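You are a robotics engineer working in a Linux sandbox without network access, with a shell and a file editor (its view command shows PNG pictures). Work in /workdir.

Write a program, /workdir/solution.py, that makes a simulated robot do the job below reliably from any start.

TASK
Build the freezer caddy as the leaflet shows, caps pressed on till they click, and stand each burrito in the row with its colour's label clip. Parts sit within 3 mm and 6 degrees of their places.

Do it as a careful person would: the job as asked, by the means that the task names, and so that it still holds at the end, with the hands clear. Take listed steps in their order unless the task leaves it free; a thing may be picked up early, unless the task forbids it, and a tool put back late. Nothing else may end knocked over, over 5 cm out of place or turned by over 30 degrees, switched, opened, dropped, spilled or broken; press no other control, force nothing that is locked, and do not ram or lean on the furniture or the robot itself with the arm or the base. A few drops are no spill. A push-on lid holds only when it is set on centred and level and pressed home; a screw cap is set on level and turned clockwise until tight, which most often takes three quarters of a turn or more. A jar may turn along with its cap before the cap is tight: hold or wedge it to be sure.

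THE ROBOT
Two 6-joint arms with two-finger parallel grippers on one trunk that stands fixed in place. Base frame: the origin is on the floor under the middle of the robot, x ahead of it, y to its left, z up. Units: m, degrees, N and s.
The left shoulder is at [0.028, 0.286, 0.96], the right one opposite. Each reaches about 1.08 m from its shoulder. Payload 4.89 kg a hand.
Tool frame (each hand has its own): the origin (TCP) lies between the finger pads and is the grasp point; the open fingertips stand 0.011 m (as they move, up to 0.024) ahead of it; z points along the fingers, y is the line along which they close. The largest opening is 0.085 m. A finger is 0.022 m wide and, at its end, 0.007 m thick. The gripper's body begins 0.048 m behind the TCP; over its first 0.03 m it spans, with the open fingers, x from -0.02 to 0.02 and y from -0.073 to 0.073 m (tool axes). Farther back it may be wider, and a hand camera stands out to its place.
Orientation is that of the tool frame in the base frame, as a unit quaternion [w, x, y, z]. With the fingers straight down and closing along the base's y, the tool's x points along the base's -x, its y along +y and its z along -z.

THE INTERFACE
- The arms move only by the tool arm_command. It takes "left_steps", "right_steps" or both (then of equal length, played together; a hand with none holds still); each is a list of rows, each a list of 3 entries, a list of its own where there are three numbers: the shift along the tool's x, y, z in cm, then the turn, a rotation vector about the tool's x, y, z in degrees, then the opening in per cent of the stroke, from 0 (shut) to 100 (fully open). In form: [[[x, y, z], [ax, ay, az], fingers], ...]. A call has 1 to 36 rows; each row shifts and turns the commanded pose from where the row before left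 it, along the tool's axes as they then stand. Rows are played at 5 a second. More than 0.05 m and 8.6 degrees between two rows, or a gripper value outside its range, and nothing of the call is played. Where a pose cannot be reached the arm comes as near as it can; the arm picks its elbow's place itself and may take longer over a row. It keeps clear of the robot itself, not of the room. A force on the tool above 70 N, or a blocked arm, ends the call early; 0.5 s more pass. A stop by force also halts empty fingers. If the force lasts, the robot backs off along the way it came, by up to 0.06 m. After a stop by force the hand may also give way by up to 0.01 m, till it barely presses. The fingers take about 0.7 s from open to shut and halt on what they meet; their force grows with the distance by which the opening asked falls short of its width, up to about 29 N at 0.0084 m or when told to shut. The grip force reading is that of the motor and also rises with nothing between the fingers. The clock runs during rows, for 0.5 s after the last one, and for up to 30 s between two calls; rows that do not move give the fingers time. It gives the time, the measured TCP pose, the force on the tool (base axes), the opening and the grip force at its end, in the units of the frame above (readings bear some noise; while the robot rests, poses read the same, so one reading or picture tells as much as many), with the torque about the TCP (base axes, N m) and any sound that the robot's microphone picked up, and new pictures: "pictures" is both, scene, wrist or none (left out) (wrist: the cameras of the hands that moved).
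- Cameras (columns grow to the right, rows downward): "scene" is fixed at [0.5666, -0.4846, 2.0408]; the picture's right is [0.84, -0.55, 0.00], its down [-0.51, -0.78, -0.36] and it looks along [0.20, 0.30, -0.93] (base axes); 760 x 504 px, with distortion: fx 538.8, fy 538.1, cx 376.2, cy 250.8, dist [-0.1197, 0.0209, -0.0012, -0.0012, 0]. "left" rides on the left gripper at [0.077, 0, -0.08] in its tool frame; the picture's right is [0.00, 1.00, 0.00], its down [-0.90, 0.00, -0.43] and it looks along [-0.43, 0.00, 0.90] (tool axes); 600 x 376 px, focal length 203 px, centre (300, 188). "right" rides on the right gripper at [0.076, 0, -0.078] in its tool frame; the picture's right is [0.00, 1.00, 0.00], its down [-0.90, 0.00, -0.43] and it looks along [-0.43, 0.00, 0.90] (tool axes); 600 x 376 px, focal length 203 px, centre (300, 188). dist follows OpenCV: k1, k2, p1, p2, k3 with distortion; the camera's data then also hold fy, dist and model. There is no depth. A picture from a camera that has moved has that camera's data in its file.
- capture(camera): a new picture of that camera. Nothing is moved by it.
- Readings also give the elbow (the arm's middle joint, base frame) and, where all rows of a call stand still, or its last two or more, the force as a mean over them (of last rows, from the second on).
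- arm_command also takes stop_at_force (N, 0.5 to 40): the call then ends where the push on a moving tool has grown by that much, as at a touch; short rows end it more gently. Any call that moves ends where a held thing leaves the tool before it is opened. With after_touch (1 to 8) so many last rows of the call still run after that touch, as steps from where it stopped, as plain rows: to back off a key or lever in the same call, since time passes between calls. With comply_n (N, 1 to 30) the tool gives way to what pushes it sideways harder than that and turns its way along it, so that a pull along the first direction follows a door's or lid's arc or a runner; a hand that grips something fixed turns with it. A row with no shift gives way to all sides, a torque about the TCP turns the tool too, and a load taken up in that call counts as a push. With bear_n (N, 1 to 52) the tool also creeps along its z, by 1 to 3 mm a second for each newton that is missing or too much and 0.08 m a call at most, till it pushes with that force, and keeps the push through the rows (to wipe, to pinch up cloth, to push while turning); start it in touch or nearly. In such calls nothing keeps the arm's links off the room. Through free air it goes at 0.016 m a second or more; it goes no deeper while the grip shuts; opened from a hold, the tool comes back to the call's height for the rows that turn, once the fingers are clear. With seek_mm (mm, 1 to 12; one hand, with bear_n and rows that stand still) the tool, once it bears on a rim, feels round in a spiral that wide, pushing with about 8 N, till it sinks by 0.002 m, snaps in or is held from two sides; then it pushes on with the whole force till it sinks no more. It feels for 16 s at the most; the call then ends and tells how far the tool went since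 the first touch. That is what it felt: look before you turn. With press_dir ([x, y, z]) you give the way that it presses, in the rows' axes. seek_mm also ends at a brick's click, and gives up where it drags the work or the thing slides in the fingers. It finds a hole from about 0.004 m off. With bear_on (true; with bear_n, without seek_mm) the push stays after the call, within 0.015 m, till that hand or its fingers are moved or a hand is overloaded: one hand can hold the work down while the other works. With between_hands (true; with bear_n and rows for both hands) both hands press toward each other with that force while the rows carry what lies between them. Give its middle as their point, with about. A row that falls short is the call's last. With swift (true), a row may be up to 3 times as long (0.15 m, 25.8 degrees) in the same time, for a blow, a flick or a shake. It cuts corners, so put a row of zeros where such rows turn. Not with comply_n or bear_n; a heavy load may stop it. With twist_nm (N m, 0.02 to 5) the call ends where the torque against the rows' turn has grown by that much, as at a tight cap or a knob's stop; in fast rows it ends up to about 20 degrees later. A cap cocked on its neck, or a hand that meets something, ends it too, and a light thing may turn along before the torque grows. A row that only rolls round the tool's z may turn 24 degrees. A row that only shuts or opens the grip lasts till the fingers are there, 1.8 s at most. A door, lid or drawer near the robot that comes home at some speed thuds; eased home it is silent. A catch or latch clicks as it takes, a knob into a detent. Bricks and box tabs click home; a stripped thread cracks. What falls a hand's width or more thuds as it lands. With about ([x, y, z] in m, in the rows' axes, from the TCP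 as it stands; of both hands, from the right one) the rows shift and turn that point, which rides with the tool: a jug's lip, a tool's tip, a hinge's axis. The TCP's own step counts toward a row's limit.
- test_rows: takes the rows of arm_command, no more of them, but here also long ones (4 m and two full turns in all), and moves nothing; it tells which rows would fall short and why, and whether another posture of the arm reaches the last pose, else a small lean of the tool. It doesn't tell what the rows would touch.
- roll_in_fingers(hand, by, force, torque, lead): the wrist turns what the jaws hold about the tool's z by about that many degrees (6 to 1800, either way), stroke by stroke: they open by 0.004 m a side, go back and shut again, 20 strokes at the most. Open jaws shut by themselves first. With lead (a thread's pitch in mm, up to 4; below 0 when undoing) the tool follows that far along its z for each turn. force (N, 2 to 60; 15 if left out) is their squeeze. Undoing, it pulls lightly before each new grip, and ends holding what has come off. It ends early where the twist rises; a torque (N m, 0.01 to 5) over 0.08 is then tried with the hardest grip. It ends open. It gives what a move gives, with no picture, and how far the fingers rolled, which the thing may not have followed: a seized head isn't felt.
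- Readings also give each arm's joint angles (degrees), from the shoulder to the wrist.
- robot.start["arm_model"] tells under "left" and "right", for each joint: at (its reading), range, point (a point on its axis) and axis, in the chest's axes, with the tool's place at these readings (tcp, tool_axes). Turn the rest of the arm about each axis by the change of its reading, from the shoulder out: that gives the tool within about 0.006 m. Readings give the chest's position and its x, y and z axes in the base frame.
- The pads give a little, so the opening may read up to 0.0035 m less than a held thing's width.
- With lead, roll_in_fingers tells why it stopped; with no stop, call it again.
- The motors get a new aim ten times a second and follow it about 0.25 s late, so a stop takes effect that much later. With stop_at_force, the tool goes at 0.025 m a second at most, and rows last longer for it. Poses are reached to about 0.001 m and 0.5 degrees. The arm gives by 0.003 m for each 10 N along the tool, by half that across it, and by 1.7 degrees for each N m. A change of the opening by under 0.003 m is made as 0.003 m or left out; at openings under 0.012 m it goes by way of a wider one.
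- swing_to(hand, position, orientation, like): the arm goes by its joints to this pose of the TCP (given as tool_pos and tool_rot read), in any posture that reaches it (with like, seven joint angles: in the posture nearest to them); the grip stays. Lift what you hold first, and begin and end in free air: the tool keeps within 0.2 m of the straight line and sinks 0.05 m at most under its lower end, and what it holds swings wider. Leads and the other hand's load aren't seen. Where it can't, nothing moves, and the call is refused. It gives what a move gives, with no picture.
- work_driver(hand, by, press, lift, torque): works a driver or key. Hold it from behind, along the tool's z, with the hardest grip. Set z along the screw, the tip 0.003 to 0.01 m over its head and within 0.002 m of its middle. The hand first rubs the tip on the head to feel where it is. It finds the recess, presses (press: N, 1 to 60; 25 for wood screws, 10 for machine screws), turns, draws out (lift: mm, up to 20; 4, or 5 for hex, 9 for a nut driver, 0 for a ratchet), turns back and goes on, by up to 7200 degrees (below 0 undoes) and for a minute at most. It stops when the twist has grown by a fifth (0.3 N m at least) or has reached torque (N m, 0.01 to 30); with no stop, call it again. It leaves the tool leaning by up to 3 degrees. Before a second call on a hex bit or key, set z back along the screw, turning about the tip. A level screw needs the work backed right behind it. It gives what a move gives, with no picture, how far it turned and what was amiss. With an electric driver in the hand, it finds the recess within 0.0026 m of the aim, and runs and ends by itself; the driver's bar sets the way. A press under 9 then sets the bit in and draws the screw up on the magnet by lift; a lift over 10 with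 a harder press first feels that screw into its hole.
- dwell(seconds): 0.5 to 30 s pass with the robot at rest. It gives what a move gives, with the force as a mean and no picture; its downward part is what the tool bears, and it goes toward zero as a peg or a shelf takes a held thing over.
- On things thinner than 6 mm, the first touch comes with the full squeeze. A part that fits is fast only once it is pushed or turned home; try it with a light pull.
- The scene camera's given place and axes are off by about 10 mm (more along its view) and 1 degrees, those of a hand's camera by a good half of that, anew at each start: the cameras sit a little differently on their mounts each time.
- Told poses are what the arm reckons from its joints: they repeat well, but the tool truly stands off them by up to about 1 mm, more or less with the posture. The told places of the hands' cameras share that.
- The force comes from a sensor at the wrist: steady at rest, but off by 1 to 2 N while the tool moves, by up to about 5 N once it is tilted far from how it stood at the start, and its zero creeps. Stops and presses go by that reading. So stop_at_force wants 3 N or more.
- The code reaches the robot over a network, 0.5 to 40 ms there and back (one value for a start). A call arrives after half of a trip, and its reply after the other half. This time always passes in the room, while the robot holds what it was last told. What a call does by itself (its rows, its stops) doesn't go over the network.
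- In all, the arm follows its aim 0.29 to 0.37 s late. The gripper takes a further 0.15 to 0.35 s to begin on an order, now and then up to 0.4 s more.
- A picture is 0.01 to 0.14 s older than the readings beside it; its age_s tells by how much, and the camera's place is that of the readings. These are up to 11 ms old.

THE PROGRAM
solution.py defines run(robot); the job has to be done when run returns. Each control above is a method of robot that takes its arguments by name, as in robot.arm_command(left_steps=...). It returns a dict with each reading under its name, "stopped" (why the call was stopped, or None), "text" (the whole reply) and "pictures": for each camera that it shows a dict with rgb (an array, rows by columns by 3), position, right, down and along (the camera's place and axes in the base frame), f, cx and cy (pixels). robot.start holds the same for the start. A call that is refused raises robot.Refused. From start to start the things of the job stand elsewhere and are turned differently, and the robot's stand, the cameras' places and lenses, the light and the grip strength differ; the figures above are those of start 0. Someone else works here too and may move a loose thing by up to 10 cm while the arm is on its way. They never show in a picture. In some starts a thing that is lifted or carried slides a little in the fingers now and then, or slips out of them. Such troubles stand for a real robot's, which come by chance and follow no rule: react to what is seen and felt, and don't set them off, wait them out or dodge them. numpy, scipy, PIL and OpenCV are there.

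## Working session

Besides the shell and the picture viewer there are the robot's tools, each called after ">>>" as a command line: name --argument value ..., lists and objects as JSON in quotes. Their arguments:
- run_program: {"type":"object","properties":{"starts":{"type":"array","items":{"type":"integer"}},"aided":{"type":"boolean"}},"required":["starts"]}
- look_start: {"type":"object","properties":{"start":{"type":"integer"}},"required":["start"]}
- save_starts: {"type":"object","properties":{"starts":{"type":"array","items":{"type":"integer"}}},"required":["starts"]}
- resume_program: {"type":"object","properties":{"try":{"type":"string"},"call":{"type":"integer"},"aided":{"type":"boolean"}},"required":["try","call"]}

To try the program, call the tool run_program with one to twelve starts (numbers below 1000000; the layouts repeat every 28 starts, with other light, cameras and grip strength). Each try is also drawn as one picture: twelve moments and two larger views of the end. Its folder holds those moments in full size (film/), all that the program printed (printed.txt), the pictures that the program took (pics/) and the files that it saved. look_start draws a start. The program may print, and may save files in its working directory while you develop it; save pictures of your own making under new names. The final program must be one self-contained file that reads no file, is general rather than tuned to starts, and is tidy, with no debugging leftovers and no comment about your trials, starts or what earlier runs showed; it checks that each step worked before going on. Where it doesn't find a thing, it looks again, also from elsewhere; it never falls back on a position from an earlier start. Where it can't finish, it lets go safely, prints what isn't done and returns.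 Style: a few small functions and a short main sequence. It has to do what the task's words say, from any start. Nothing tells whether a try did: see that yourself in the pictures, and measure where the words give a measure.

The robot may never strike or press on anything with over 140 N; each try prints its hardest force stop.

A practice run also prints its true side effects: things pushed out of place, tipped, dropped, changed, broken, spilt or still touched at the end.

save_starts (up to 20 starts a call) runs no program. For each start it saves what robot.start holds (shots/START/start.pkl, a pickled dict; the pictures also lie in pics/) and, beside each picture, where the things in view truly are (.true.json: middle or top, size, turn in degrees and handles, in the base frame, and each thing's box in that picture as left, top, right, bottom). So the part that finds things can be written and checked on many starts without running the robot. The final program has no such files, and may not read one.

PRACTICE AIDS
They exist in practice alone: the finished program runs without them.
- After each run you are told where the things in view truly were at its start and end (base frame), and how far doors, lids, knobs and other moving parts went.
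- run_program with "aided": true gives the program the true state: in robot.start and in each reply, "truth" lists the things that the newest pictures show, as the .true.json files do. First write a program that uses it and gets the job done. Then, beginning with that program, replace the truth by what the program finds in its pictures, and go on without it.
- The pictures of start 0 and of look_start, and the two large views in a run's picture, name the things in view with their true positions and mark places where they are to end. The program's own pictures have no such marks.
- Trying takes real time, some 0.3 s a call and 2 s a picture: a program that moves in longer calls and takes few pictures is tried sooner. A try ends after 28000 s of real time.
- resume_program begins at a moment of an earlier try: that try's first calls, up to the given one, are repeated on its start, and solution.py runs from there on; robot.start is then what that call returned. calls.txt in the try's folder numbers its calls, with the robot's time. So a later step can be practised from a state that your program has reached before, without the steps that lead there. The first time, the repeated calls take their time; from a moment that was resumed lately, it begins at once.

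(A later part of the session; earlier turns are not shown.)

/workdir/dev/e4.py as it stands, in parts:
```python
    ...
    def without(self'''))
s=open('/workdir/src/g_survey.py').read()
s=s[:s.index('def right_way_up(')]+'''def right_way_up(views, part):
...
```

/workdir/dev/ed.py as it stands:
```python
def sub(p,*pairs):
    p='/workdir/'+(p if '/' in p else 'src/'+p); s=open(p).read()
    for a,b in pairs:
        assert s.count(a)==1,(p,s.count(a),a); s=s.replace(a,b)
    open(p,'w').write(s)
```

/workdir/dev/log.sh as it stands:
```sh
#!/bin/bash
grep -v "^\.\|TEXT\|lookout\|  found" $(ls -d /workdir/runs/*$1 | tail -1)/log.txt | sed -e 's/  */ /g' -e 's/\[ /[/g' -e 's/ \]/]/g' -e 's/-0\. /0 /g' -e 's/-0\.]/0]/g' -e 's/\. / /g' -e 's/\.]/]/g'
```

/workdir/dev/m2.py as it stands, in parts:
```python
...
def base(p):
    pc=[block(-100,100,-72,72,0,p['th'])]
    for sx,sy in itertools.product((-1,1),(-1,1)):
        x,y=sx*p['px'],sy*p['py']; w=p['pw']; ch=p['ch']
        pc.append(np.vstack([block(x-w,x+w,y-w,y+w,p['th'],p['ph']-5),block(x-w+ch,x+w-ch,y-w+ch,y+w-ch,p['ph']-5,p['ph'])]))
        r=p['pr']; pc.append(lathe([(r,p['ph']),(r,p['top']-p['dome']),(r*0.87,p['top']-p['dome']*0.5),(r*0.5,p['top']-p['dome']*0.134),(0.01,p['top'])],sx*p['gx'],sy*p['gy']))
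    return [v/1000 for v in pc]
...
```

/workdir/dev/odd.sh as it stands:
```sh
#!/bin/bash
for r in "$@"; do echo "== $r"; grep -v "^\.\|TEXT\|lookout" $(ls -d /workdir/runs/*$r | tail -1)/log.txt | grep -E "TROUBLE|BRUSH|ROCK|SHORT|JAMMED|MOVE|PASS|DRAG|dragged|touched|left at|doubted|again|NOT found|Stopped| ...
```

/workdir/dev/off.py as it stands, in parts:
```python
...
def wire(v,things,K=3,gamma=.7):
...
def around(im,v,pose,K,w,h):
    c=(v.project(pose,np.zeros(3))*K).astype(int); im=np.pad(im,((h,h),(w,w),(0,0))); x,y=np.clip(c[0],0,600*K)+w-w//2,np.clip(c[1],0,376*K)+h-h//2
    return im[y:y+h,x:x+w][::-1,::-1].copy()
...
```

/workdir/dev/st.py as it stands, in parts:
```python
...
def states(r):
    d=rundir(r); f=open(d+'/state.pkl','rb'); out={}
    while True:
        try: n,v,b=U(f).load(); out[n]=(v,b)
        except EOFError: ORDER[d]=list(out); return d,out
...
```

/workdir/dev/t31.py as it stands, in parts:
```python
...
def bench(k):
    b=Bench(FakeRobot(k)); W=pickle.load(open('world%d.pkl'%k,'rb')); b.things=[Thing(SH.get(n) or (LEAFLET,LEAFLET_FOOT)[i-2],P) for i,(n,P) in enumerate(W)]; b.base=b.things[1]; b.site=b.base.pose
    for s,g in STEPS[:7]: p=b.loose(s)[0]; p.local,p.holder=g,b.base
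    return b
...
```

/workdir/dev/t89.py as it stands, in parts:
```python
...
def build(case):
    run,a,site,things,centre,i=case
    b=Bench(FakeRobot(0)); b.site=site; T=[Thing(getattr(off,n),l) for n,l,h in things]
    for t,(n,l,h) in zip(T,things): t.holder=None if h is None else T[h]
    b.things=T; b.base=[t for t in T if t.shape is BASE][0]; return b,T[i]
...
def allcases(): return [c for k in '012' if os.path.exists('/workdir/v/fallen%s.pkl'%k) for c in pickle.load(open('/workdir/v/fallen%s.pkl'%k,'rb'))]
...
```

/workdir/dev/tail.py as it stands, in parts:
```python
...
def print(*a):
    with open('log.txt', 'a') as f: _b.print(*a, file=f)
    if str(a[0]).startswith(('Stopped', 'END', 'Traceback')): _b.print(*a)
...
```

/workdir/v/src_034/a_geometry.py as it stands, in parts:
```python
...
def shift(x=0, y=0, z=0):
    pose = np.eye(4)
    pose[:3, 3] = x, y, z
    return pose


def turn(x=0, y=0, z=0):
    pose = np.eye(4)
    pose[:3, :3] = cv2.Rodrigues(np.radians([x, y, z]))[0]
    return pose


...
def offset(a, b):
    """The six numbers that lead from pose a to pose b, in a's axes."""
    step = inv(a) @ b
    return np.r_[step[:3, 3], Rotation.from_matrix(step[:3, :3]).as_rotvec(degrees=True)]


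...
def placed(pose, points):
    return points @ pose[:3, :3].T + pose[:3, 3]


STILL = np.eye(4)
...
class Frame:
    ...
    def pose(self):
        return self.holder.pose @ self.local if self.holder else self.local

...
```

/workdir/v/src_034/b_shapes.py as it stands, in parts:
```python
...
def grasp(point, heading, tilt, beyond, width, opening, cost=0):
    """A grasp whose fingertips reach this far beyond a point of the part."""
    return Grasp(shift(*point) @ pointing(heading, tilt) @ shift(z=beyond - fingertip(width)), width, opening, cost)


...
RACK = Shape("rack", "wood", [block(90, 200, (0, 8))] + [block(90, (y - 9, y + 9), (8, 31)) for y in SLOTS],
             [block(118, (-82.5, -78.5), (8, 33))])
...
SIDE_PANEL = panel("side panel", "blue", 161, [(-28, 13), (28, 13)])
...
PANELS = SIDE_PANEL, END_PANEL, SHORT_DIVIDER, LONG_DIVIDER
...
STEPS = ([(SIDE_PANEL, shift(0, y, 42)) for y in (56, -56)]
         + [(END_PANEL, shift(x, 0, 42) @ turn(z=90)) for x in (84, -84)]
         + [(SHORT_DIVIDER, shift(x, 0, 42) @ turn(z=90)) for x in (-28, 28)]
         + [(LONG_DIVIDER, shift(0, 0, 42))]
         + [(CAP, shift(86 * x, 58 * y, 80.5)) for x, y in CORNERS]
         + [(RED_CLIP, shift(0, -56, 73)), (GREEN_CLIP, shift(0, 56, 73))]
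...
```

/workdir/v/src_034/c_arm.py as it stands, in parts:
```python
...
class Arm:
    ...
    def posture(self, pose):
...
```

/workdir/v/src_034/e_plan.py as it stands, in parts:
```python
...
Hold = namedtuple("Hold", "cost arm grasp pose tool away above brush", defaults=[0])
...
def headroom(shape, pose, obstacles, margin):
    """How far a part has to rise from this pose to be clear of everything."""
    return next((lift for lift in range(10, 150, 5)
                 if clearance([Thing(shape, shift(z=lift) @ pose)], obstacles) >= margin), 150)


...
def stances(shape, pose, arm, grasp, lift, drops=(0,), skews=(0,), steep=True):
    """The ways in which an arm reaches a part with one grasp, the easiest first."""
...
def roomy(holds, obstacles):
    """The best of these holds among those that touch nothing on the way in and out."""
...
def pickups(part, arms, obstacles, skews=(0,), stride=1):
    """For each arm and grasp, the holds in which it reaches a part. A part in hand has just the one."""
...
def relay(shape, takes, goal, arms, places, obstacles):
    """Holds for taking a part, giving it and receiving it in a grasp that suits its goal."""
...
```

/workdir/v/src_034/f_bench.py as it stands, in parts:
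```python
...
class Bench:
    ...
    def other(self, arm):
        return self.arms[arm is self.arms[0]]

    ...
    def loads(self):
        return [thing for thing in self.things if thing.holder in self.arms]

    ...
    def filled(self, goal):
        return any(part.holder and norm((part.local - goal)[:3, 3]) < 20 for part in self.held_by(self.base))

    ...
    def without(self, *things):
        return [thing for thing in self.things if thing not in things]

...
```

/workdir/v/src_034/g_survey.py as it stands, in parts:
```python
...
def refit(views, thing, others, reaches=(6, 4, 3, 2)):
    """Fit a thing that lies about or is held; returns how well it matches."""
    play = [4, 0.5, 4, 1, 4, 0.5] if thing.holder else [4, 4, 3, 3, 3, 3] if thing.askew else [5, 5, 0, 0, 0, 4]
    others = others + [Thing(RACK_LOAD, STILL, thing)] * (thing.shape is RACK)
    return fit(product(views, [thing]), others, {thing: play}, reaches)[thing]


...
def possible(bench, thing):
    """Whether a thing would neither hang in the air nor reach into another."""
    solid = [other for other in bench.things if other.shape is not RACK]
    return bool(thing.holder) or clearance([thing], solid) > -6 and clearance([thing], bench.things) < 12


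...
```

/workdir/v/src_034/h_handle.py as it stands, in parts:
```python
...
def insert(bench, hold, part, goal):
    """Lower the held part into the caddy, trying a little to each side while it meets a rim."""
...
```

```bash
cd /workdir; N=110 W=170 dev/odd.sh 035_start12 035_start16
```

```text
== 035_start12
INJECT ('carry', 3) row 3 at [-128 11 177] @51
 F side panel 0.81 askew @84 (-167 -0 40 up+z yaw -1) TRUE[0.5 -0.7 0] tilt 2
INJECT ('carry', 6) row 6 at [-64 -37 190] @133
 F side panel 0.83 askew @165 (-108 -20 53 up+z yaw -2) TRUE[-0.1 0.4 -0.6] tilt 8
INJECT ('carry', 7) row 7 at [-60 -39 191] @218
 F end panel 0.85 askew @253 (-183 -46 34 up+y yaw -152) TRUE[0.1 0.2 0.1] tilt 90
PASS end panel @270 (-183 -46 34 up+y yaw -152) TRUE[0.1 0.5 -0.2] tilt 90 [L c31 t1 r-1 e55 s153 o76 g(-40 0)] [L c296 t57 r-9 e102 s-55 o76 g(-40 0)] [R c340 t68 r-33 e
INJECT ('carry', 4) row 4 at [-154 -64 142] @318
 F end panel 0.84 askew @353 (-130 -104 18 up+y yaw 172) TRUE[0.3 -0.6 -0.3] tilt 90
PASS end panel @371 (-130 -104 19 up-y yaw -8) TRUE[0.3 -0.6 -0.6] tilt 90 [R c19 t3 r-0 e59 s76 o70 g(5 0)] [R c320 t61 r-12 e81 s-157 o70 g(5 0)] [L c350 t67 r43 e112 s
 STOPPED row 8 (right hand): the held thing left the tool call 416
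INJECT ('carry', 9) row 9 at [102 -43 192] @417
 F short divider 0.76 askew @452 (218 -60 29 up-y yaw 180) TRUE[-0.6 -0.4 0.1] tilt 48
PASS short divider @469 (217 -60 29 up+y yaw -0) TRUE[-0.1 -0.2 -0.2] tilt 48 [L c131 t50 r48 e36 s-51 o14 g(-65 43)] [L c269 t22 r-0 e54 s-109 o14 g(-65 43)] [R c262 t10
INJECT ('carry', 4) row 4 at [135 -19 191] @515
 F short divider 0.81 askew @550 (154 -15 28 up+z yaw -172) TRUE[0.1 0.1 0.1] tilt 44
INJECT ('carry', 9) row 9 at [120 -71 211] @596
 F long divider 0.83 @631 (143 -40 2 up+y yaw -95) TRUE[0.5 -0.7 0] tilt 90
 F green clip 0.85 @631 (85 -103 17 up+z yaw 81) TRUE[0.7 -0.5 0] tilt 0
 F long divider 0.87 @665 (143 -40 2 up+y yaw -95) TRUE[0.4 -0.6 0] tilt 90
 F green clip 0.84 @665 (86 -103 17 up+z yaw 81) TRUE[0.6 -0.4 0] tilt 0
MOVE red clip @665 (154 -164 17 up+z yaw -8) TRUE[0.5 -0.3 0] tilt 0 to @665 (-80 -120 17 up+z yaw 90) TRUE[166.2 16.8 0] tilt 0 [R c4 t0 r0 e78 s-82 o22 g(-0 25)] [R c0 
 left at 0.82 [1.6 0 0 0 0 1.4] TRUE[-0.4 -1.3 0] tilt 0
MOVE green clip @679 (86 -103 17 up+z yaw 81) TRUE[0.6 -0.4 0] tilt 0 to @679 (40 -120 17 up+z yaw 120) TRUE[46.2 16.8 0] tilt 0 [R c0 t0 r0 e65 s0 o22 g(-0 25)] [R c2 t0
 left at 0.85 [-1.1 -0.5 0 0 0 0] TRUE[0.3 -0.3 0] tilt 0
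DRAG long divider @690 (143 -40 2 up+y yaw -95) TRUE[0.4 -0.6 0] tilt 90 to @690 (123 -120 2 up+y yaw -95) 4 of 4 right [6 50 47 0 0 -51]
 touched [0.6 0.1 6.3 0 -0.1 -0.1] [0.9 0.6 0.3]
 dragged [-0.5 -0.9 6.5 0 -0.3 -0.1] [2.8 -1.3 3.3]
 left at 0.97 [-0.4 0 -2 0 -1.6 -0] TRUE[-0.4 0.1 0] tilt 90
PASS long divider @696 (125 -120 2 up+y yaw -97) TRUE[-0.4 0.1 0] tilt 90 [L c53 t15 r0 e27 s-129 o76 g(75 0)] [L c313 t46 r-37 e52 s11 o76 g(75 0)] [R c348 t52 r-51 e74 
== 035_start16
INJECT ('carry', 3) row 3 at [-134 10 177] @52
 F side panel 0.74 askew @84 (-179 -8 31 up+y yaw 0) TRUE[0.3 -0.2 -0.4] tilt 48
INJECT ('carry', 8) row 8 at [-28 -52 190] @134
 F side panel 0.79 askew @166 (-81 -41 42 up+z yaw -178) TRUE[-0.5 -0.2 -1.2] tilt 18
INJECT ('carry', 2) row 2 at [-168 -62 190] @215
 F end panel 0.86 askew @250 (-156 -26 23 up-y yaw -0) TRUE[0 -0.8 -0.8] tilt 90
PASS end panel @268 (-156 -26 23 up+y yaw 180) TRUE[0.3 -0.8 -0.5] tilt 90 [L c23 t7 r-1 e49 s125 o70 g(5 0)] [L c332 t65 r-42 e99 s-11 o70 g(5 0)] [R c302 t62 r14 e94 s-
INJECT ('carry', 3) row 3 at [-172 -76 143] @319
 F end panel 0.84 askew @354 (-134 -50 9 up+y yaw 93) TRUE[-0.1 -0.8 -0.8] tilt 77
MOVE cap @374 (-104 -153 8 up+z yaw -69) to @374 (-40 -120 8 up+z yaw 90) [R c7 t0 r0 e72 s0 o38 g(-0 19)] [R c7 t0 r0 e68 s-0 o38 g(-0 19)]
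 left at 0.98 [0.2 -0.4 0 0 0 0.5] 
DRAG end panel @387 (-134 -50 9 up+y yaw 93) TRUE[0 -0.8 -0.6] tilt 77 to @387 (-134 -150 9 up+y yaw 93) 5 of 5 left [-18 45 55 0 0 -27]
 touched [0.2 -0.4 4.1 -0.1 -0.2 0.1] [0.5 0.4 1.6]
 dragged [0.4 0.9 12.8 -0.2 -0.3 0.1] [1.4 0.7 3.9]
 left at 0.07 [-0.3 -0.6 -4.1 0.4 3.2 -1.3] TRUE[0.9 40.9 -5.2] tilt 90
TROUBLE the end panel did not stay where it was put @396
 F end panel 0.91 @427 (-136 -109 2 up+y yaw 99) TRUE[-0.5 -0.6 0] tilt 90
PASS end panel @444 (-136 -109 2 up+y yaw 99) TRUE[-0.6 -0.4 0] tilt 90 [R c20 t0 r0 e70 s1 o76 g(-40 0)] [R c320 t43 r-41 e72 s112 o76 g(-40 0)] [L c326 t47 r-47 e49 s-3
INJECT ('carry', 2) row 2 at [154 -57 191] @493
 F short divider 0.8 askew @528 (128 -61 33 up+z yaw 26) TRUE[-0.1 -0.1 -0.4] tilt 20
INJECT ('carry', 9) row 9 at [39 -8 192] @578
 F short divider 0.76 askew @613 (105 21 47 up+x yaw -162) TRUE[0.4 0 -0.3] tilt 78
 F short divider 0.8 @631 (23 51 2 up+y yaw -6) TRUE[-56.8 -55.1 40] tilt 0
BRUSH 2
BRUSH 4
TROUBLE the short divider is out of reach @631
 F short divider 0.77 askew @664 (105 21 48 up+x yaw -162) TRUE[0.4 0.2 -0.6] tilt 78
PASS short divider @682 (106 21 47 up+x yaw -162) TRUE[0.2 0.2 -0.4] tilt 78 [R c44 t23 r-12 e39 s112 o76 g(10 0)] [R c294 t65 r-1 e68 s-80 o76 g(10 0)] [L c355 t70 r55 e
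INJECT ('carry', 8) row 8 at [129 -23 165] @731
 F long divider 0.79 askew @766 (166 15 33 up+y yaw 150) TRUE[0.2 -1.2 -0.9] tilt 83
PASS long divider @784 (166 15 33 up+y yaw 150) TRUE[0.1 -1.1 -0.8] tilt 83 [R c26 t8 r-7 e40 s76 o76 g(-5 0)] [R c337 t54 r-50 e85 s117 o76 g(-5 0)] [L c312 t50 r-31 e82
```

View /workdir/runs/035_start25/film.png

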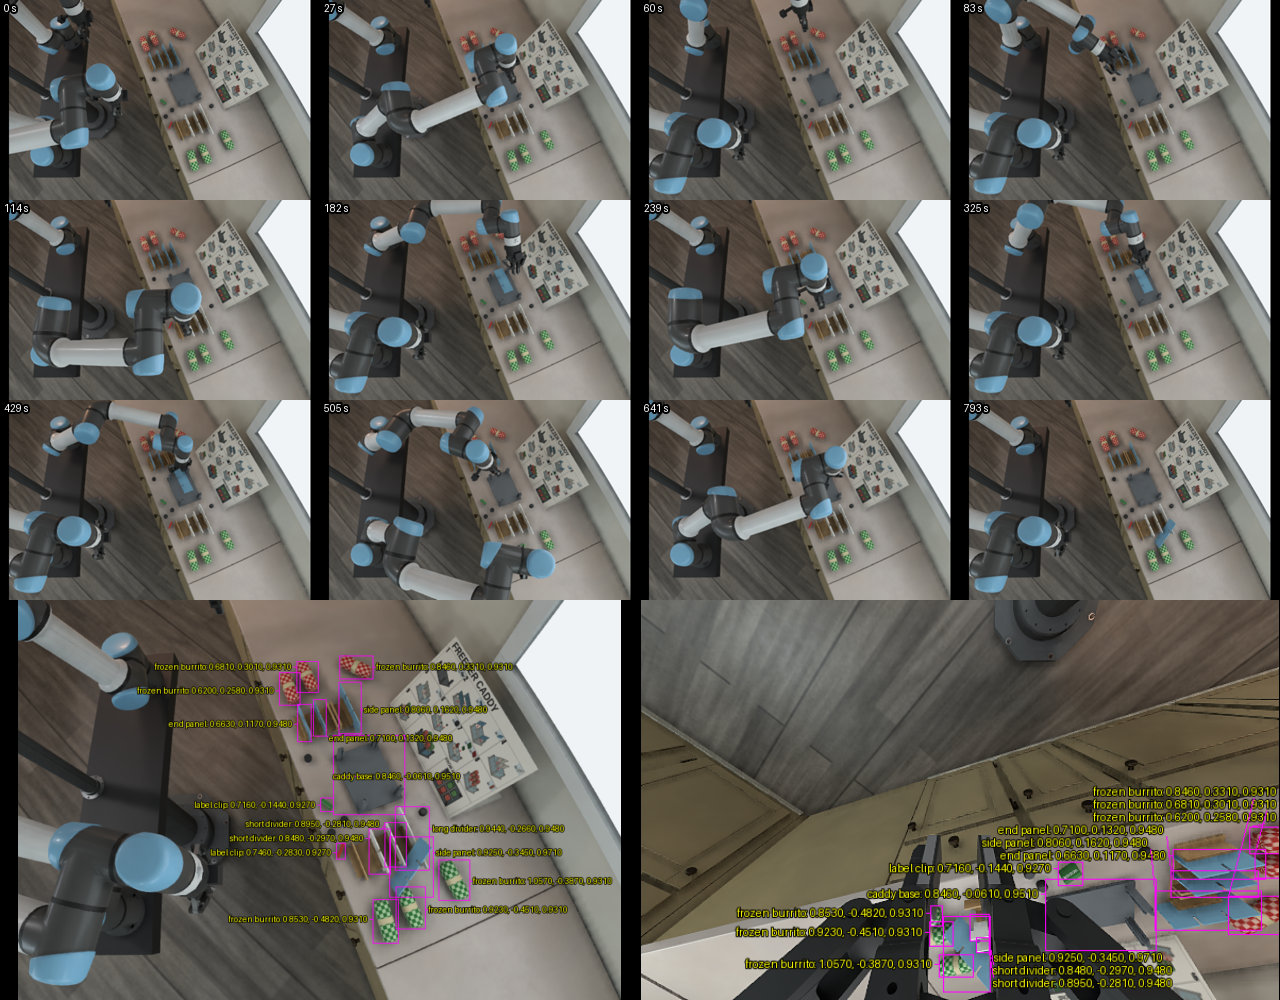

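```bash
cd /workdir; dev/log.sh 035_start25 | sed -n 1,45p | cut -c1-330; echo; dev/log.sh 035_start1 | awk '/@298/,/@541/' | cut -c1-300 | head -70
```

```text
cal right 0.8 [0.7 -4.2 0.7 -0.4 -0.2 0.2] [1.8 -1.3 -0.9 0 0 -0.3]
cal left 0.81 [-1.7 -2 -8.9 -0.4 -0.1 0.3] [1.6 -0.9 -1.4 0 0 -0.4]
side panel @40 t121 (-223 -20 38 up+z yaw -0) TRUE[0.4 -0.3 0] tilt 0 [L c15 t35 r0 e88 s-68 o21 g(-6 25)] [L c19 t35 r0 e36 s-54 o21 g(-6 25)]
 before grasp 0.76 [-1.3 -0.3 0 0 0 0]
 before grasp 0.61 [-1.1 0 0 0 0 0]
 gripped 4.0 [-0.3 -0.1 -0.4 0.2 0 -0.1] [-0.5 0.6 -1.6]
 HEARD thud call 53
INJECT ('carry', 9) row 9 of 14 at [-12 47 190] @54
TROUBLE something slipped out of the left hand @54
 caddy 0.8 [4.6 -1.5 1.1 0 0 0.4] [1.4 -1.4 -1.1 0 0 -0.3]
 doubted side panel @106 t369 (-45 16 14 up-y yaw -179) TRUE[-0.1 -0.2 0.1] tilt 90
PASS side panel @106 t369 (-45 16 14 up-y yaw -179) TRUE[-0.1 -0.2 0.1] tilt 90 [L c26 t0 r-0 e39 s-55 o76 g(-70 0)] [L c317 t43 r-43 e59 s1 o76 g(-70 0)] [R c324 t47 r47 e75 s-21 o21 g(-0 26)] [0 -50 120]
 before grasp 0.98 [-0.3 -0.1 -0.4 -0.4 0 -0.4]
 before grasp 1.0 [0.7 0.2 0 0.4 0.1 0.4]
 gripped 59.9 [-0.4 0.5 0.1 0 0 0.2] [-0.3 0.2 -0.5]
 before grasp 0.99 [0.4 -0.7 0 -0.2 0.1 0.7]
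 before grasp 0.99 [0.2 -0.4 -0.1 -0.2 0 -0.1]
 gripped 4.0 [0.3 0.3 0.1 0.1 -0.1 -0.2] [-3 0.5 0.4]
TROUBLE the side panel is out of reach @135
 caddy 0.84 [4.3 -1.7 1.2 0 0 0.3] [1.7 -1.3 -1.2 0 0 -0.2]
TROUBLE the side panel is out of reach @167
 caddy 0.79 [1.3 -2.1 1.3 0 0 0.4] [1.7 -0.9 -1.3 0 0 -0.3]
TROUBLE the side panel is out of reach @201
 caddy 0.84 [1.3 -1.8 1.3 0 0 -1.5] [1.7 -1.2 -1.3 0 0 -0.3]
TROUBLE the side panel is out of reach @233
FAILED 0 side panel the side panel is out of reach @233
Stopped, as the side panel is out of reach Not in place: side panel, side panel, end panel, end panel, short divider, short divider, long divider, cap, cap, cap, cap, red clip, green clip, red burrito, red burrito, red burrito, green burrito, green burrito, green burrito.
END calls 237 time 792.8 cpu 135 MB 442 longest 34

PASS end panel @298 t1053 (-127 -73 2 up+y yaw 117) TRUE[-0.5 -0.2 0] tilt 90 [R c21 t0 r0 e66 s17 o76 g(-40 0)] [R c329 t53 r-42 e85 s129 o76 g(-40 0)] [L c316 t48 r-37 e86 s-51 o21 g(-12 26)] [-200 -50 120]
 before grasp 0.98 [-0.8 0 0.2 0 -0.1 0]
 before grasp 0.88 [-0.1 0 0 0 0.1 0]
 gripped 59.8 [0.2 -0.1 -0.7 0 0.1 0.2] [0.3 -0.3 0.2]
 HEARD thud, thud call 306
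INJECT ('carry', 6) row 6 of 32 at [-105 -148 161] @307
TROUBLE something slipped out of the right hand @307
 caddy 0.78 [-0.7 -8.3 0.8 0 0 1.7] [0.7 8.3 -0.8 0 0 0.3]
 doubted end panel @359 t1271 (0 -47 38 up+z yaw 2) TRUE[0.9 -1.8 4] tilt 0
 doubted end panel @359 t1271 (0 -47 38 up+z yaw 2) TRUE[0.9 -1.8 4] tilt 0
BRUSH 2
end panel @359 t1271 (-0 -48 38 up+z yaw 2) TRUE[1.3 -0.7 4] tilt 0 [L c13 t0 r0 e40 s-46 o21 g(-0 26)] [L c2 t0 r0 e48 s35 o21 g(-0 26)]
 before grasp 0.0 [0 0 0 0 0 0]
TROUBLE the end panel is not where it was @366
 caddy 0.78 [-30.5 22 0.7 0 0 -82.8] [0.6 8.1 -0.7 0 0 0.3]
 doubted rack @397 t1406 (226 -35 0 up+z yaw 0) 
 NOT found again rack [0.41 0.4 0.39 0.34] @397 t1406 (226 -21 0 up+z yaw 1) 
 NOT found again rack [0.4 0.39 0.33 0.32] @397 t1406 (226 -22 0 up+z yaw 1) 
end panel @397 t1406 (-4 -47 38 up+z yaw 2) TRUE[5.3 -0.9 4] tilt 0 [L c12 t0 r0 e41 s-47 o21 g(-0 26)] [L c2 t0 r0 e48 s35 o21 g(-0 26)]
 before grasp 0.0 [0 0 0 0 0 0]
TROUBLE the end panel is not where it was @403
 caddy 0.76 [2.1 -5.4 0.7 0 0 1.7] [0.8 8.4 -0.7 0 0 0.3]
 doubted end panel @435 t1544 (-4 -47 38 up+z yaw 2) TRUE[5.3 -0.9 4] tilt 0
 NOT found again end panel [0.4 0.33 0.24 0.16] askew @435 t1544 (36 5 45 up-y yaw -113) TRUE[48.2 4.2 -3.2] tilt 0
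 doubted rack @453 t1634 (227 -20 0 up+z yaw -0) 
 doubted rack @453 t1634 (227 -20 0 up+z yaw -0) 
 NOT found again rack [0.58 0.58 0.32 0.31] @453 t1634 (227 -19 0 up+z yaw 0) 
 NOT found again end panel [0.44 0.27 0.11 0.06] askew @453 t1634 (-84 8 41 up+z yaw 90) TRUE[84.6 -56.3 0.7] tilt 0
TROUBLE no end panel is in sight @453
 caddy 0.76 [2.5 -8.2 0.4 0 0 1.8] [0.4 8.2 -0.4 0 0 0.2]
 NOT found again rack [0.58 0.57 0.57 0.29] @487 t1762 (226 -17 0 up+z yaw 0) 
 NOT found again end panel [0.39 0.28 0.16 0.12] @487 t1762 (19 -43 38 up+z yaw 6) TRUE[-18 -5.6 4] tilt 0
 NOT found again rack [0.58 0.57 0.57 0.29] @487 t1762 (226 -17 0 up+z yaw 0) 
 NOT found again end panel [0.39 0.28 0.16 0.12] @487 t1762 (19 -43 38 up+z yaw 6) TRUE[-18 -5.6 4] tilt 0
TROUBLE no end panel is in sight @487
FAILED 3 end panel no end panel is in sight @487
short divider @487 t1762 (226 -59 38 up+z yaw 0) TRUE[-0.1 0.5 0] tilt 0 [R c8 t15 r0 e63 s-79 o21 g(-3 26)] [R c4 t15 r0 e57 s-3 o21 g(-3 26)]
 before grasp 1.0 [2.3 -0.2 0 0 0 0.4]
 before grasp 0.84 [6 -0.1 0 0 0 0]
 before grasp 0.85 [-6.5 0.1 0 0 0 0]
 before grasp 0.94 [0 -0.1 0 0 0 -0.1]
 gripped 4.1 [-0.3 -0.4 0.4 0 0.1 0.1] [0.1 -0.5 -0.8]
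INJECT ('carry', 8) row 8 of 16 at [36 -11 182] @505
TROUBLE something slipped out of the right hand @505
 caddy 0.67 [2 -8.1 0.7 0 0 1.6] [1 8.1 -0.7 0 0 0.4]
 NOT found again end panel [0.08 0 0 0] @541 t1948 (-5 -37 38 up+z yaw 16) TRUE[5.9 -11.7 4] tilt 0
```

```bash
cd /workdir; cat dev/t62.py dev/st.py dev/rec.py | head -120; dev/log.sh 035_start1 | head -5; grep -n "rack" runs/035_start1/log.txt | head -20 | cut -c1-200
```

```text
from st import *
ims=[]
for arg in sys.argv[1:]:
    r,ns=arg.split(':'); S=states(r); ns=eval(ns); ns=ns if isinstance(ns,tuple) else (ns,)
    for n in ns:
        n=min(k for k in S[1] if k>=n); b,v=get(S,n); p=(b.loads() or [min(b.held_by(None),key=lambda t:norm((t.pose-v.pose)[:3,3]))])[0]; K=int(os.environ.get('K',4))
        im=around(wire(v,[p],K=K),v,p.pose,K,500,400); cv2.putText(im,'%s %d'%(r,n),(5,20),0,.6,(0,255,255)); ims.append(im)
ims+=[ims[0]*0]*(-len(ims)%3); cv2.imwrite("/workdir/v/a.png",np.vstack([np.hstack(ims[i:i+3]) for i in range(0,len(ims),3)]))
from off import *
ORDER={}
class U(pickle.Unpickler):
    def persistent_load(s,p): return None if p[0]=='none' else fingers(p[1]) if p[0]=='fingers' else globals()[p[1]]
def rundir(r): return sorted(glob.glob('/workdir/runs/*%s'%r))[-1]
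def revive(v,d):
    if v.light is not None: return v
    f=[f for f in sorted(glob.glob(d+'/pics/*.png'),key=lambda f:int(f.split('/')[-1].split('_')[0])) if '/000_' not in f][ORDER[d].index(v.n)]; assert v.arm.name in f; v.raw=cv2.imread(f)[...,::-1].copy()
    keep=dict(local=v.local,robot_parts=v.robot_parts)
    View.__init__(v,v.arm,dict(rgb=v.raw,f=v.focal,cx=v.centre[0]+.5,cy=v.centre[1]+.5),[]); v.__dict__.update(keep); return v
def states(r):
    d=rundir(r); f=open(d+'/state.pkl','rb'); out={}
    while True:
        try: n,v,b=U(f).load(); out[n]=(v,b)
        except EOFError: ORDER[d]=list(out); return d,out
def get(S,*ns):
    """views ns in the bench of the last one"""
    d,o=S; b=o[ns[-1]][1]; vs=[]
    for n in ns:
        v=revive(o[n][0],d); v.mount=[a for a in b.arms if a.name==v.arm.name][0].mount; vs.append(v)
    return (b,*vs)
from ev import *
import off
class R: n=0;t=0;truth=[]
off._R=R
exec(open('/workdir/dev/tail.py').read().split('def describe(')[1].join(['def describe(','']).split('class _P(')[0],off.__dict__)
def rounds(r):
    """(bench, views) of each survey after trouble"""
    S=states(r); ns=list(S[1]); txt=open(S[0]+'/printed.txt').read().split('\n')
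    for i,l in enumerate(txt):
        if l.startswith('TROUBLE'):
            a=int(l.split('@')[-1]); f=[x for x in txt[i+1:] if '@' in x][:1]
            if not f: continue
            e=int(f[0].split('@')[1].split()[0]); vs=[n for n in ns if a<n<=e]
            if len(vs)>6:
                b,*V=get(S,*vs); R.truth=b.truth=[o for n in vs for o in S[1][n][1].truth]; R.n=e
                yield a,b,V
if __name__=='__main__':
  for a,b,V in rounds(sys.argv[1]):
    t0=time.time(); print('--',a,len(V)); relocate(b,V); update(b,V,True); print(round(time.time()-t0),'s')
cal right 0.74 [0.3 0.3 -1.3 -0.4 0.2 -0.9] [1.2 9 -0.8 0 0 0.6]
cal left 0.79 [1.8 4.2 9.4 -0.3 -0.2 -0.1] [0.5 8.7 -1.1 0 0 0.2]
side panel @40 t123 (-224 -13 38 up+z yaw 1) TRUE[0 0.3 0] tilt 0 [L c11 t25 r0 e91 s-70 o21 g(-4 25)] [L c10 t25 r0 e43 s-56 o21 g(-4 25)]
 before grasp 0.69 [-2.3 -0.3 0 0 0 -0.1]
 before grasp 0.7 [0 0.2 0 0 0 -0.2]
3:  found  rack [0.73 0.73 0.25 0.25]  @40 t123 (-224 -39 0 up+z yaw 0) 
4:  found  rack [0.61 0.61 0.6  0.24]  @40 t123 (226 -35 0 up+z yaw 0) 
106:  doubted rack @397 t1406 (226 -35 0 up+z yaw 0) 
107:  NOT found again rack [0.41 0.4  0.39 0.34]  @397 t1406 (226 -21 0 up+z yaw 1) 
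108:  NOT found again rack [0.4  0.39 0.33 0.32]  @397 t1406 (226 -22 0 up+z yaw 1) 
114:  found again rack [0.61 0.61 0.61 0.42]  @435 t1544 (227 -19 0 up+z yaw 0) 
116:  doubted rack @453 t1634 (227 -20 0 up+z yaw -0) 
117:  doubted rack @453 t1634 (227 -20 0 up+z yaw -0) 
118:  NOT found again rack [0.58 0.58 0.32 0.31]  @453 t1634 (227 -19 0 up+z yaw 0) 
122:  NOT found again rack [0.58 0.57 0.57 0.29]  @487 t1762 (226 -17 0 up+z yaw 0) 
124:  NOT found again rack [0.58 0.57 0.57 0.29]  @487 t1762 (226 -17 0 up+z yaw 0) 
137:  found again rack [0.6  0.59 0.37 0.36]  @541 t1948 (226 -21 0 up+z yaw 0) 
140:  doubted rack @576 t2115 (226 -22 0 up+z yaw 1) 
142:  doubted rack @576 t2115 (226 -22 0 up+z yaw 1) 
143:  NOT found again rack [0.56 0.56 0.55 0.31]  @576 t2115 (227 -46 0 up+z yaw 1) 
165:  found again rack [0.58 0.58 0.39 0.38]  @664 t2385 (227 -21 0 up+z yaw -0) 
168:  doubted rack @696 t2549 (226 -22 0 up+z yaw 0) 
170:  doubted rack @696 t2549 (226 -22 0 up+z yaw 0) 
171:  NOT found again rack [0.58 0.57 0.32 0.32]  @696 t2549 (226 -45 0 up+z yaw 1) 
179:  NOT found again rack [0.47 0.46 0.28 0.25]  @734 t2692 (226 -22 0 up+z yaw -0) 
```

```bash
cd /workdir; python - <<'E'
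import sys; sys.path.insert(0,'dev')
from ed import sub
sub('g_survey.py',
("""    solid = [other for other in bench.things if other.shape is not RACK]
""","""    solid = [other for other in bench.things if RACK not in (thing.shape, other.shape)]
"""))
E
cat > dev/t98.py <<'E'
from rec import *
S=states('035_start1'); ns=[n for n in S[1] if 366<n<=397]
b,*V=get(S,*ns); r=[t for t in b.things if t.shape is RACK][1]; print(d:=(inv(b.site)@r.pose)[:3,3])
print([(t.shape.name,(inv(b.site)@t.pose)[:3,3].round()) for t in b.things if t.shape in PANELS])
P=r.pose.copy(); ims=[]
for v in V:
    r.local=P; m=refit([v],r,b.things); print(v.n,v.arm.name,round(m,2),offset(P,r.pose).round(1)); r.local=P
    if m>0: ims.append(around(wire(v,[r],K=2),v,r.pose,2,500,400)); cv2.putText(ims[-1],'%d %.2f'%(v.n,m),(5,20),0,.6,(0,255,255))
for y in range(-24,25,6):
    r.local=P@shift(y=y); print(y,round(refit(V,r,b.things),2),offset(P,r.pose).round(1))
ims=ims[:9]; ims+=[ims[0]*0]*(-len(ims)%3); cv2.imwrite("/workdir/v/a.png",np.vstack([np.hstack(ims[i:i+3]) for i in range(0,len(ims),3)]))
E
cd v; OMP_NUM_THREADS=1 python ../dev/t98.py
```

```text
[226.14 -34.54   0.  ]
[('end panel', array([85.,  9., 41.])), ('long divider', array([227.,  40.,  38.])), ('short divider', array([226.,  -9.,  38.])), ('short divider', array([226., -59.,  38.])), ('side panel', array([ 0., 64., 41.])), ('side panel', array([  1., -48.,  41.])), ('end panel', array([ -0., -48.,  38.]))]
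368 left 0.49 [-1.2 -0.5  0.   0.   0.  -0.5]
370 left 0.25 [-1.2 -1.   0.   0.   0.   0.5]
372 left 1.0 [-0.3 -0.5  0.   0.   0.   0. ]
375 left 0.13 [-1.1 -7.6  0.   0.   0.  -4.3]
377 left 0.57 [-1.6 -2.4  0.   0.   0.  -0.9]
379 left 0.17 [-0.9 -2.9  0.   0.   0.  -0.7]
381 left 0.13 [-2.1 -1.   0.   0.   0.   0.3]
385 right 0.52 [1.5 0.  0.  0.  0.  2. ]
387 right 0.0 [ 0.  0.  0.  0.  0. -0.]
389 right 0.65 [-1.2  1.7  0.   0.   0.   0.1]
391 right 0.0 [ 0.  0.  0.  0.  0. -0.]
393 right 0.9 [-0.   0.5  0.   0.   0.   0.3]
395 right 0.94 [ 1.7 -0.8  0.   0.   0.   0. ]
397 right 0.65 [ 2.1 -1.5  0.   0.   0.  -0.3]
-24 0.15 [  0.2 -13.4   0.    0.    0.    0.1]
-18 0.21 [ -0.2 -10.2   0.    0.    0.   -0.4]
-12 0.21 [ -0.3 -10.    0.    0.    0.   -0.4]
-6 0.4 [-0.1 -0.2  0.   0.   0.  -0.1]
0 0.39 [-0.1 -0.2  0.   0.   0.  -0.1]
6 0.39 [-0.1 -0.2  0.   0.   0.  -0.1]
12 0.21 [-0.1 13.2  0.   0.   0.   0.5]
18 0.21 [-0.4 13.   0.   0.   0.   0.6]
24 0.22 [-0.4 13.   0.   0.   0.   0.5]
```

View /workdir/v/a.png

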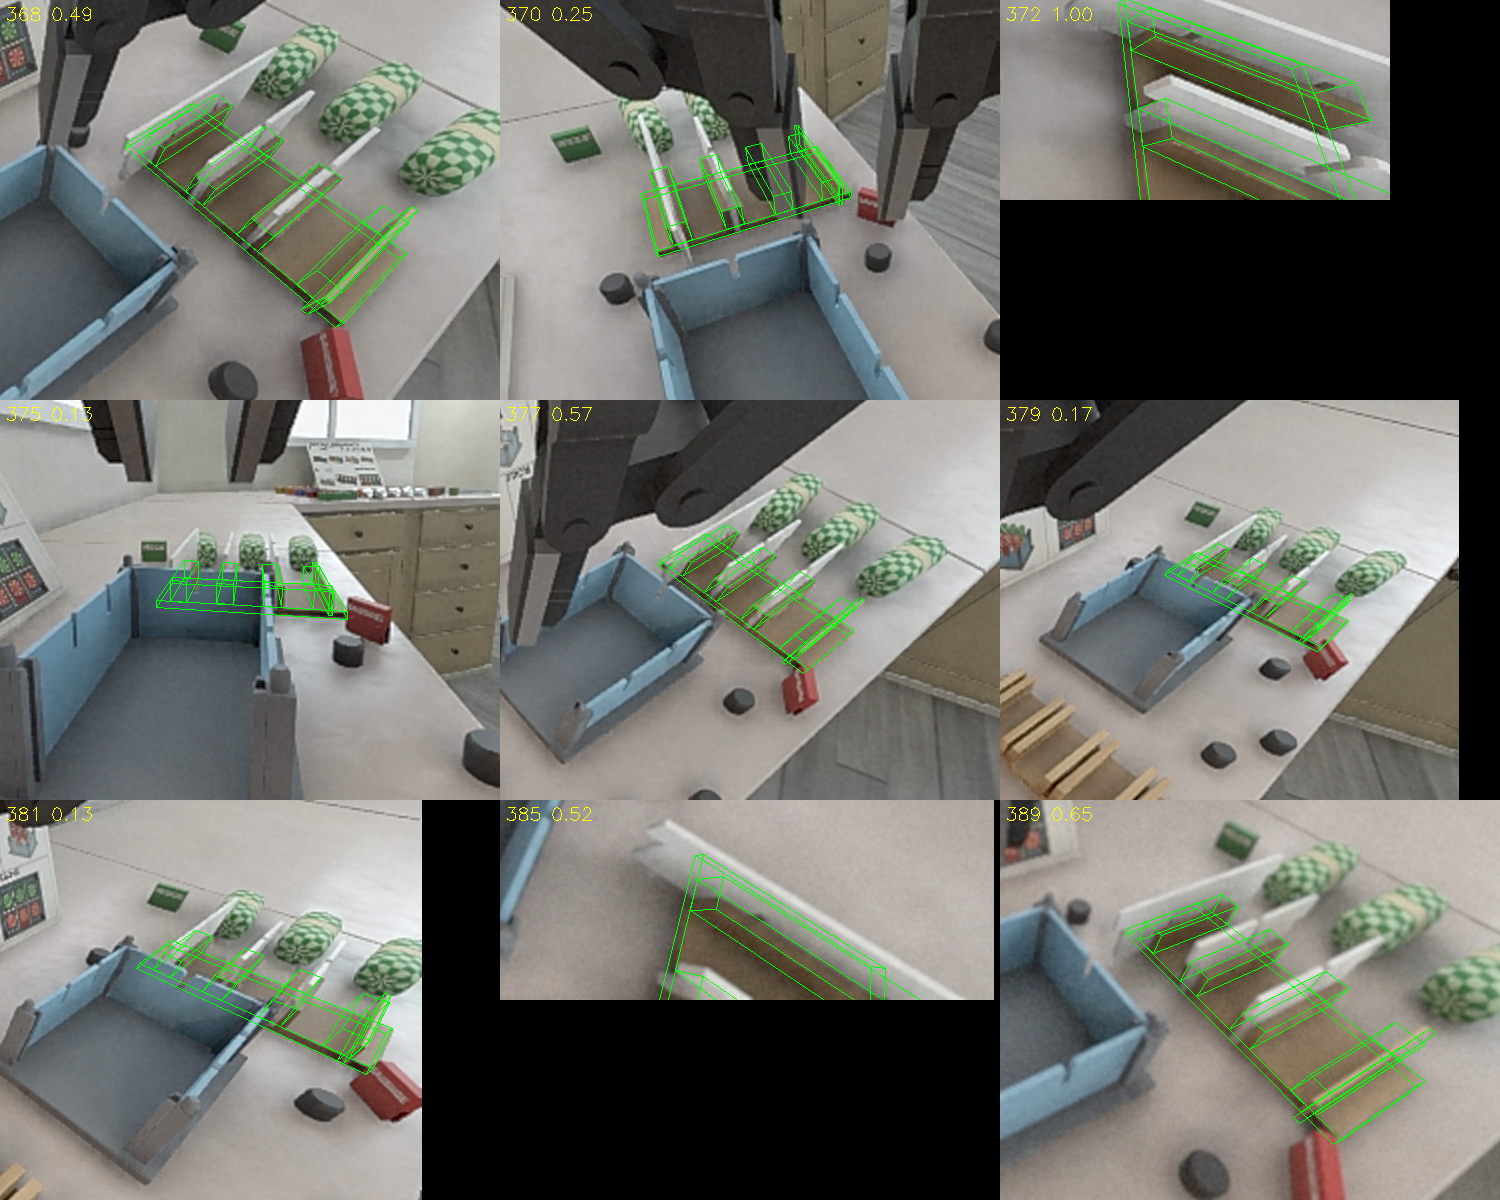

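```bash
cd /workdir; cat > dev/t99.py <<'E'
from rec import *
S=states('035_start25'); n=[n for n in S[1] if n>135][0]
b=S[1][n][1]; p=b.loads()[0]; a=p.holder; print(a.name,p.local.round(2),a.grasp, inv(a.grasp.pose).round(2))
goal=b.base.pose@STEPS[0][1]; obs=b.without(p); hover=headroom(p.shape,goal,obs,15); print(hover)
for pose in (inv(p.local),a.grasp.pose):
  g=a.grasp._replace(pose=pose)
  print(len(stances(p.shape,goal,a,g,hover)))
  for tw in p.shape.twins:
    t=goal@tw@g.pose; print(t[2,1:3].round(2),a.posture(t).round(),a.posture(shift(z=hover)@t).round(),a.posture(t@shift(z=-40)).round())
b0=S[1][106][1]; p0=[t for t in b0.things if t.askew and t.shape is SIDE_PANEL][0]; goal=b0.base.pose@STEPS[0][1]; obs=b0.without(p0); hover=headroom(p.shape,goal,obs,15); print(hover)
for arm in b0.arms: print(arm.name,[(round(h.cost),h.grasp.pose[:3,3].round().tolist()) for h in filter(None,(roomy(stances(p.shape,goal,arm,g,hover),obs) for g in p.shape.grasps))][:12])
E
cd v; OMP_NUM_THREADS=1 python ../dev/t99.py
```

```text
right [[-1.   -0.   -0.    0.  ]
 [ 0.    1.    0.    0.  ]
 [ 0.   -0.   -1.   26.38]
 [ 0.    0.    0.    1.  ]] Grasp(pose=array([[-1.  ,  0.  ,  0.  , -0.  ],
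       [ 0.  ,  1.  ,  0.  ,  0.  ],
       [-0.  ,  0.  , -1.  , 26.38],
       [ 0.  ,  0.  ,  0.  ,  1.  ]]), width=4, opening=21, cost=0.0, graze=0) [[-1.   -0.   -0.    0.  ]
 [ 0.    1.    0.    0.  ]
 [ 0.   -0.   -1.   26.38]
 [ 0.    0.    0.    1.  ]]
85
0
[ 0. -1.] [ 16.  72.   0.  -0.  -0. -88.] [ 16.  67.   0.  -0.  -0. -88.] [ 16.  70.   0.  -0.  -0. -88.]
[ 0. -1.] [16. 72.  0.  0.  0. 92.] [16. 67.  0.  0.  0. 92.] [16. 70.  0.  0.  0. 92.]
0
[ 0. -1.] [ 16.  72.   0.  -0.  -0. -88.] [ 16.  67.   0.  -0.  -0. -88.] [ 16.  70.   0.  -0.  -0. -88.]
[ 0. -1.] [16. 72.  0.  0.  0. 92.] [16. 67.  0.  0.  0. 92.] [16. 70.  0.  0.  0. 92.]
85
left [(38, [-55.0, 0.0, 25.0]), (36, [-58.0, 0.0, 37.0]), (46, [-67.0, 0.0, 37.0]), (41, [55.0, 0.0, 25.0]), (39, [58.0, 0.0, 37.0]), (49, [67.0, 0.0, 37.0]), (19, [-6.0, 0.0, 25.0]), (26, [-9.0, 0.0, 35.0]), (26, [0.0, 0.0, 25.0]), (30, [-3.0, 0.0, 35.0]), (24, [-21.0, 0.0, 35.0]), (27, [-33.0, 0.0, 35.0])]
right []
```

```bash
cd /workdir; cat > dev/t100.py <<'E'
# two-step hand-overs: which intermediate pose works best
from t89 import *
import st
S=st.states('035_start25'); b0=S[1][106][1]; p=[t for t in b0.things if t.askew and t.shape is SIDE_PANEL][0]
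def tries(b,p,goal):
    obs=b.without(p); places=[placed(b.site,np.array(q)) for q in product((-200,0,200),(-50,),(120,170,220))]
    takes=pickups(p,b.arms,obs,p.shape.skews); out=[]
    for name,T in (('up',STILL),('end',turn(y=90)),('end2',turn(y=60)),('down',turn(y=180))):
        for a in b.arms:
            tk=[(g,h) for g,h in takes if h and h[0].arm is a]
            plan=relay(p.shape,tk,b.site@shift(0,-80,200 if name[0]=='e' else 150)@T,b.arms,places,obs)
            if not plan: out.append('%s/%s:-'%(name,a.name[0])); continue
            r=plan[2]; second=relay(p.shape,[(r.grasp,[Hold(0,r.arm,r.grasp,r.pose,r.tool,r.tool,r.tool)])],goal,b.arms,places,obs)
            out.append('%s/%s:%s%s'%(name,a.name[0],r.grasp.pose[[0,2],3].round().astype(int).tolist(),'OK' if second else 'no'))
    return out
k=int(sys.argv[1])
if k: print(*tries(b0,p,b0.base.pose@STEPS[0][1]),flush=True)
C=allcases()
for i in [6,21,25,31,42,57,65,8,22,44,59,4,40,61,9,24,63][k::2]:
    b,p=build(C[i]); goal=b.base.pose@[g for s,g in STEPS if s is p.shape and not b.filled(g)][0]
    print(i,p.shape.name,*tries(b,p,goal),flush=True)
E
cd v; export OMP_NUM_THREADS=1; (timeout 560 python ../dev/t100.py 0 > o1.txt 2>&1 &) ; timeout 560 python ../dev/t100.py 1 > o2.txt 2>&1; sleep 20; cat o2.txt o1.txt
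```

```text
up/l:[0, 26]no up/r:- end/l:[-7, 23]OK end/r:- end2/l:[-7, 23]OK end2/r:- down/l:[0, -26]OK down/r:-
21 side panel up/l:[0, 26]no up/r:[-3, 26]no end/l:[-7, 23]OK end/r:[-1, -23]no end2/l:[-7, 23]OK end2/r:[-83, 15]no down/l:[0, -26]OK down/r:[24, -26]no
31 side panel up/l:[-4, 25]OK up/r:[0, 26]no end/l:[-7, 23]OK end/r:[-1, -23]OK end2/l:[-4, 25]OK end2/r:[-81, 22]OK down/l:[4, -25]OK down/r:[0, -26]OK
57 side panel up/l:[0, 26]no up/r:[0, 26]no end/l:[-7, 23]OK end/r:[-1, -23]no end2/l:[7, 23]OK end2/r:[-81, 22]no down/l:[0, -26]OK down/r:[0, -26]no
8 end panel up/l:[-12, 26]no up/r:- end/l:[-7, 23]no end/r:- end2/l:[-7, 23]no end2/r:- down/l:[24, -26]OK down/r:-
44 end panel up/l:[0, 26]no up/r:- end/l:[-19, 23]no end/r:- end2/l:[-19, 23]no end2/r:- down/l:[0, -26]no down/r:-
4 short divider up/l:- up/r:[-3, 26]no end/l:- end/r:[-19, -23]OK end2/l:- end2/r:[-56, 15]OK down/l:- down/r:[4, -25]OK
61 short divider up/l:[-12, 26]no up/r:[-12, 26]no end/l:[-7, 23]no end/r:[-56, 15]OK end2/l:[7, 23]no end2/r:[-54, 22]OK down/l:[24, -26]OK down/r:[24, -26]OK
24 long divider up/l:- up/r:[-51, 26]OK end/l:- end/r:[-1, -23]OK end2/l:- end2/r:[-84, 15]OK down/l:- down/r:[60, -26]OK
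6 side panel up/l:[6, 25]OK up/r:- end/l:[-1, 23]OK end/r:- end2/l:[21, 26]no end2/r:- down/l:[-6, -25]OK down/r:-
25 side panel up/l:[3, 26]no up/r:[-15, 26]OK end/l:[-7, 23]OK end/r:[-1, -23]OK end2/l:[18, 25]OK end2/r:[-83, 15]OK down/l:[-16, -25]OK down/r:[15, -26]OK
42 side panel up/l:[28, 25]OK up/r:[-15, 26]no end/l:[-19, 23]OK end/r:[-24, -34]no end2/l:[-19, 23]OK end2/r:[-83, 15]no down/l:[28, -25]OK down/r:[15, -26]no
65 side panel up/l:[-12, 26]no up/r:[3, 26]no end/l:[-7, 23]OK end/r:[-83, 0]OK end2/l:[7, 23]OK end2/r:[-81, 7]OK down/l:[0, -26]OK down/r:[24, -26]OK
22 end panel up/l:[-12, 26]no up/r:- end/l:[-7, 23]no end/r:- end2/l:[-7, 23]no end2/r:- down/l:[24, -26]OK down/r:-
59 end panel up/l:[-12, 26]no up/r:[-12, 26]no end/l:[-7, 23]no end/r:[-55, 15]OK end2/l:[7, 23]no end2/r:[-53, 22]OK down/l:[24, -26]OK down/r:[24, -26]OK
40 short divider up/l:- up/r:[-27, 26]OK end/l:- end/r:[-19, -23]OK end2/l:- end2/r:[-56, 15]OK down/l:- down/r:[28, -25]OK
9 long divider up/l:[0, 26]OK up/r:[-3, 26]OK end/l:[-19, 23]OK end/r:[-1, -23]OK end2/l:[-19, 23]OK end2/r:[-84, 15]OK down/l:[0, -26]OK down/r:[24, -26]OK
```

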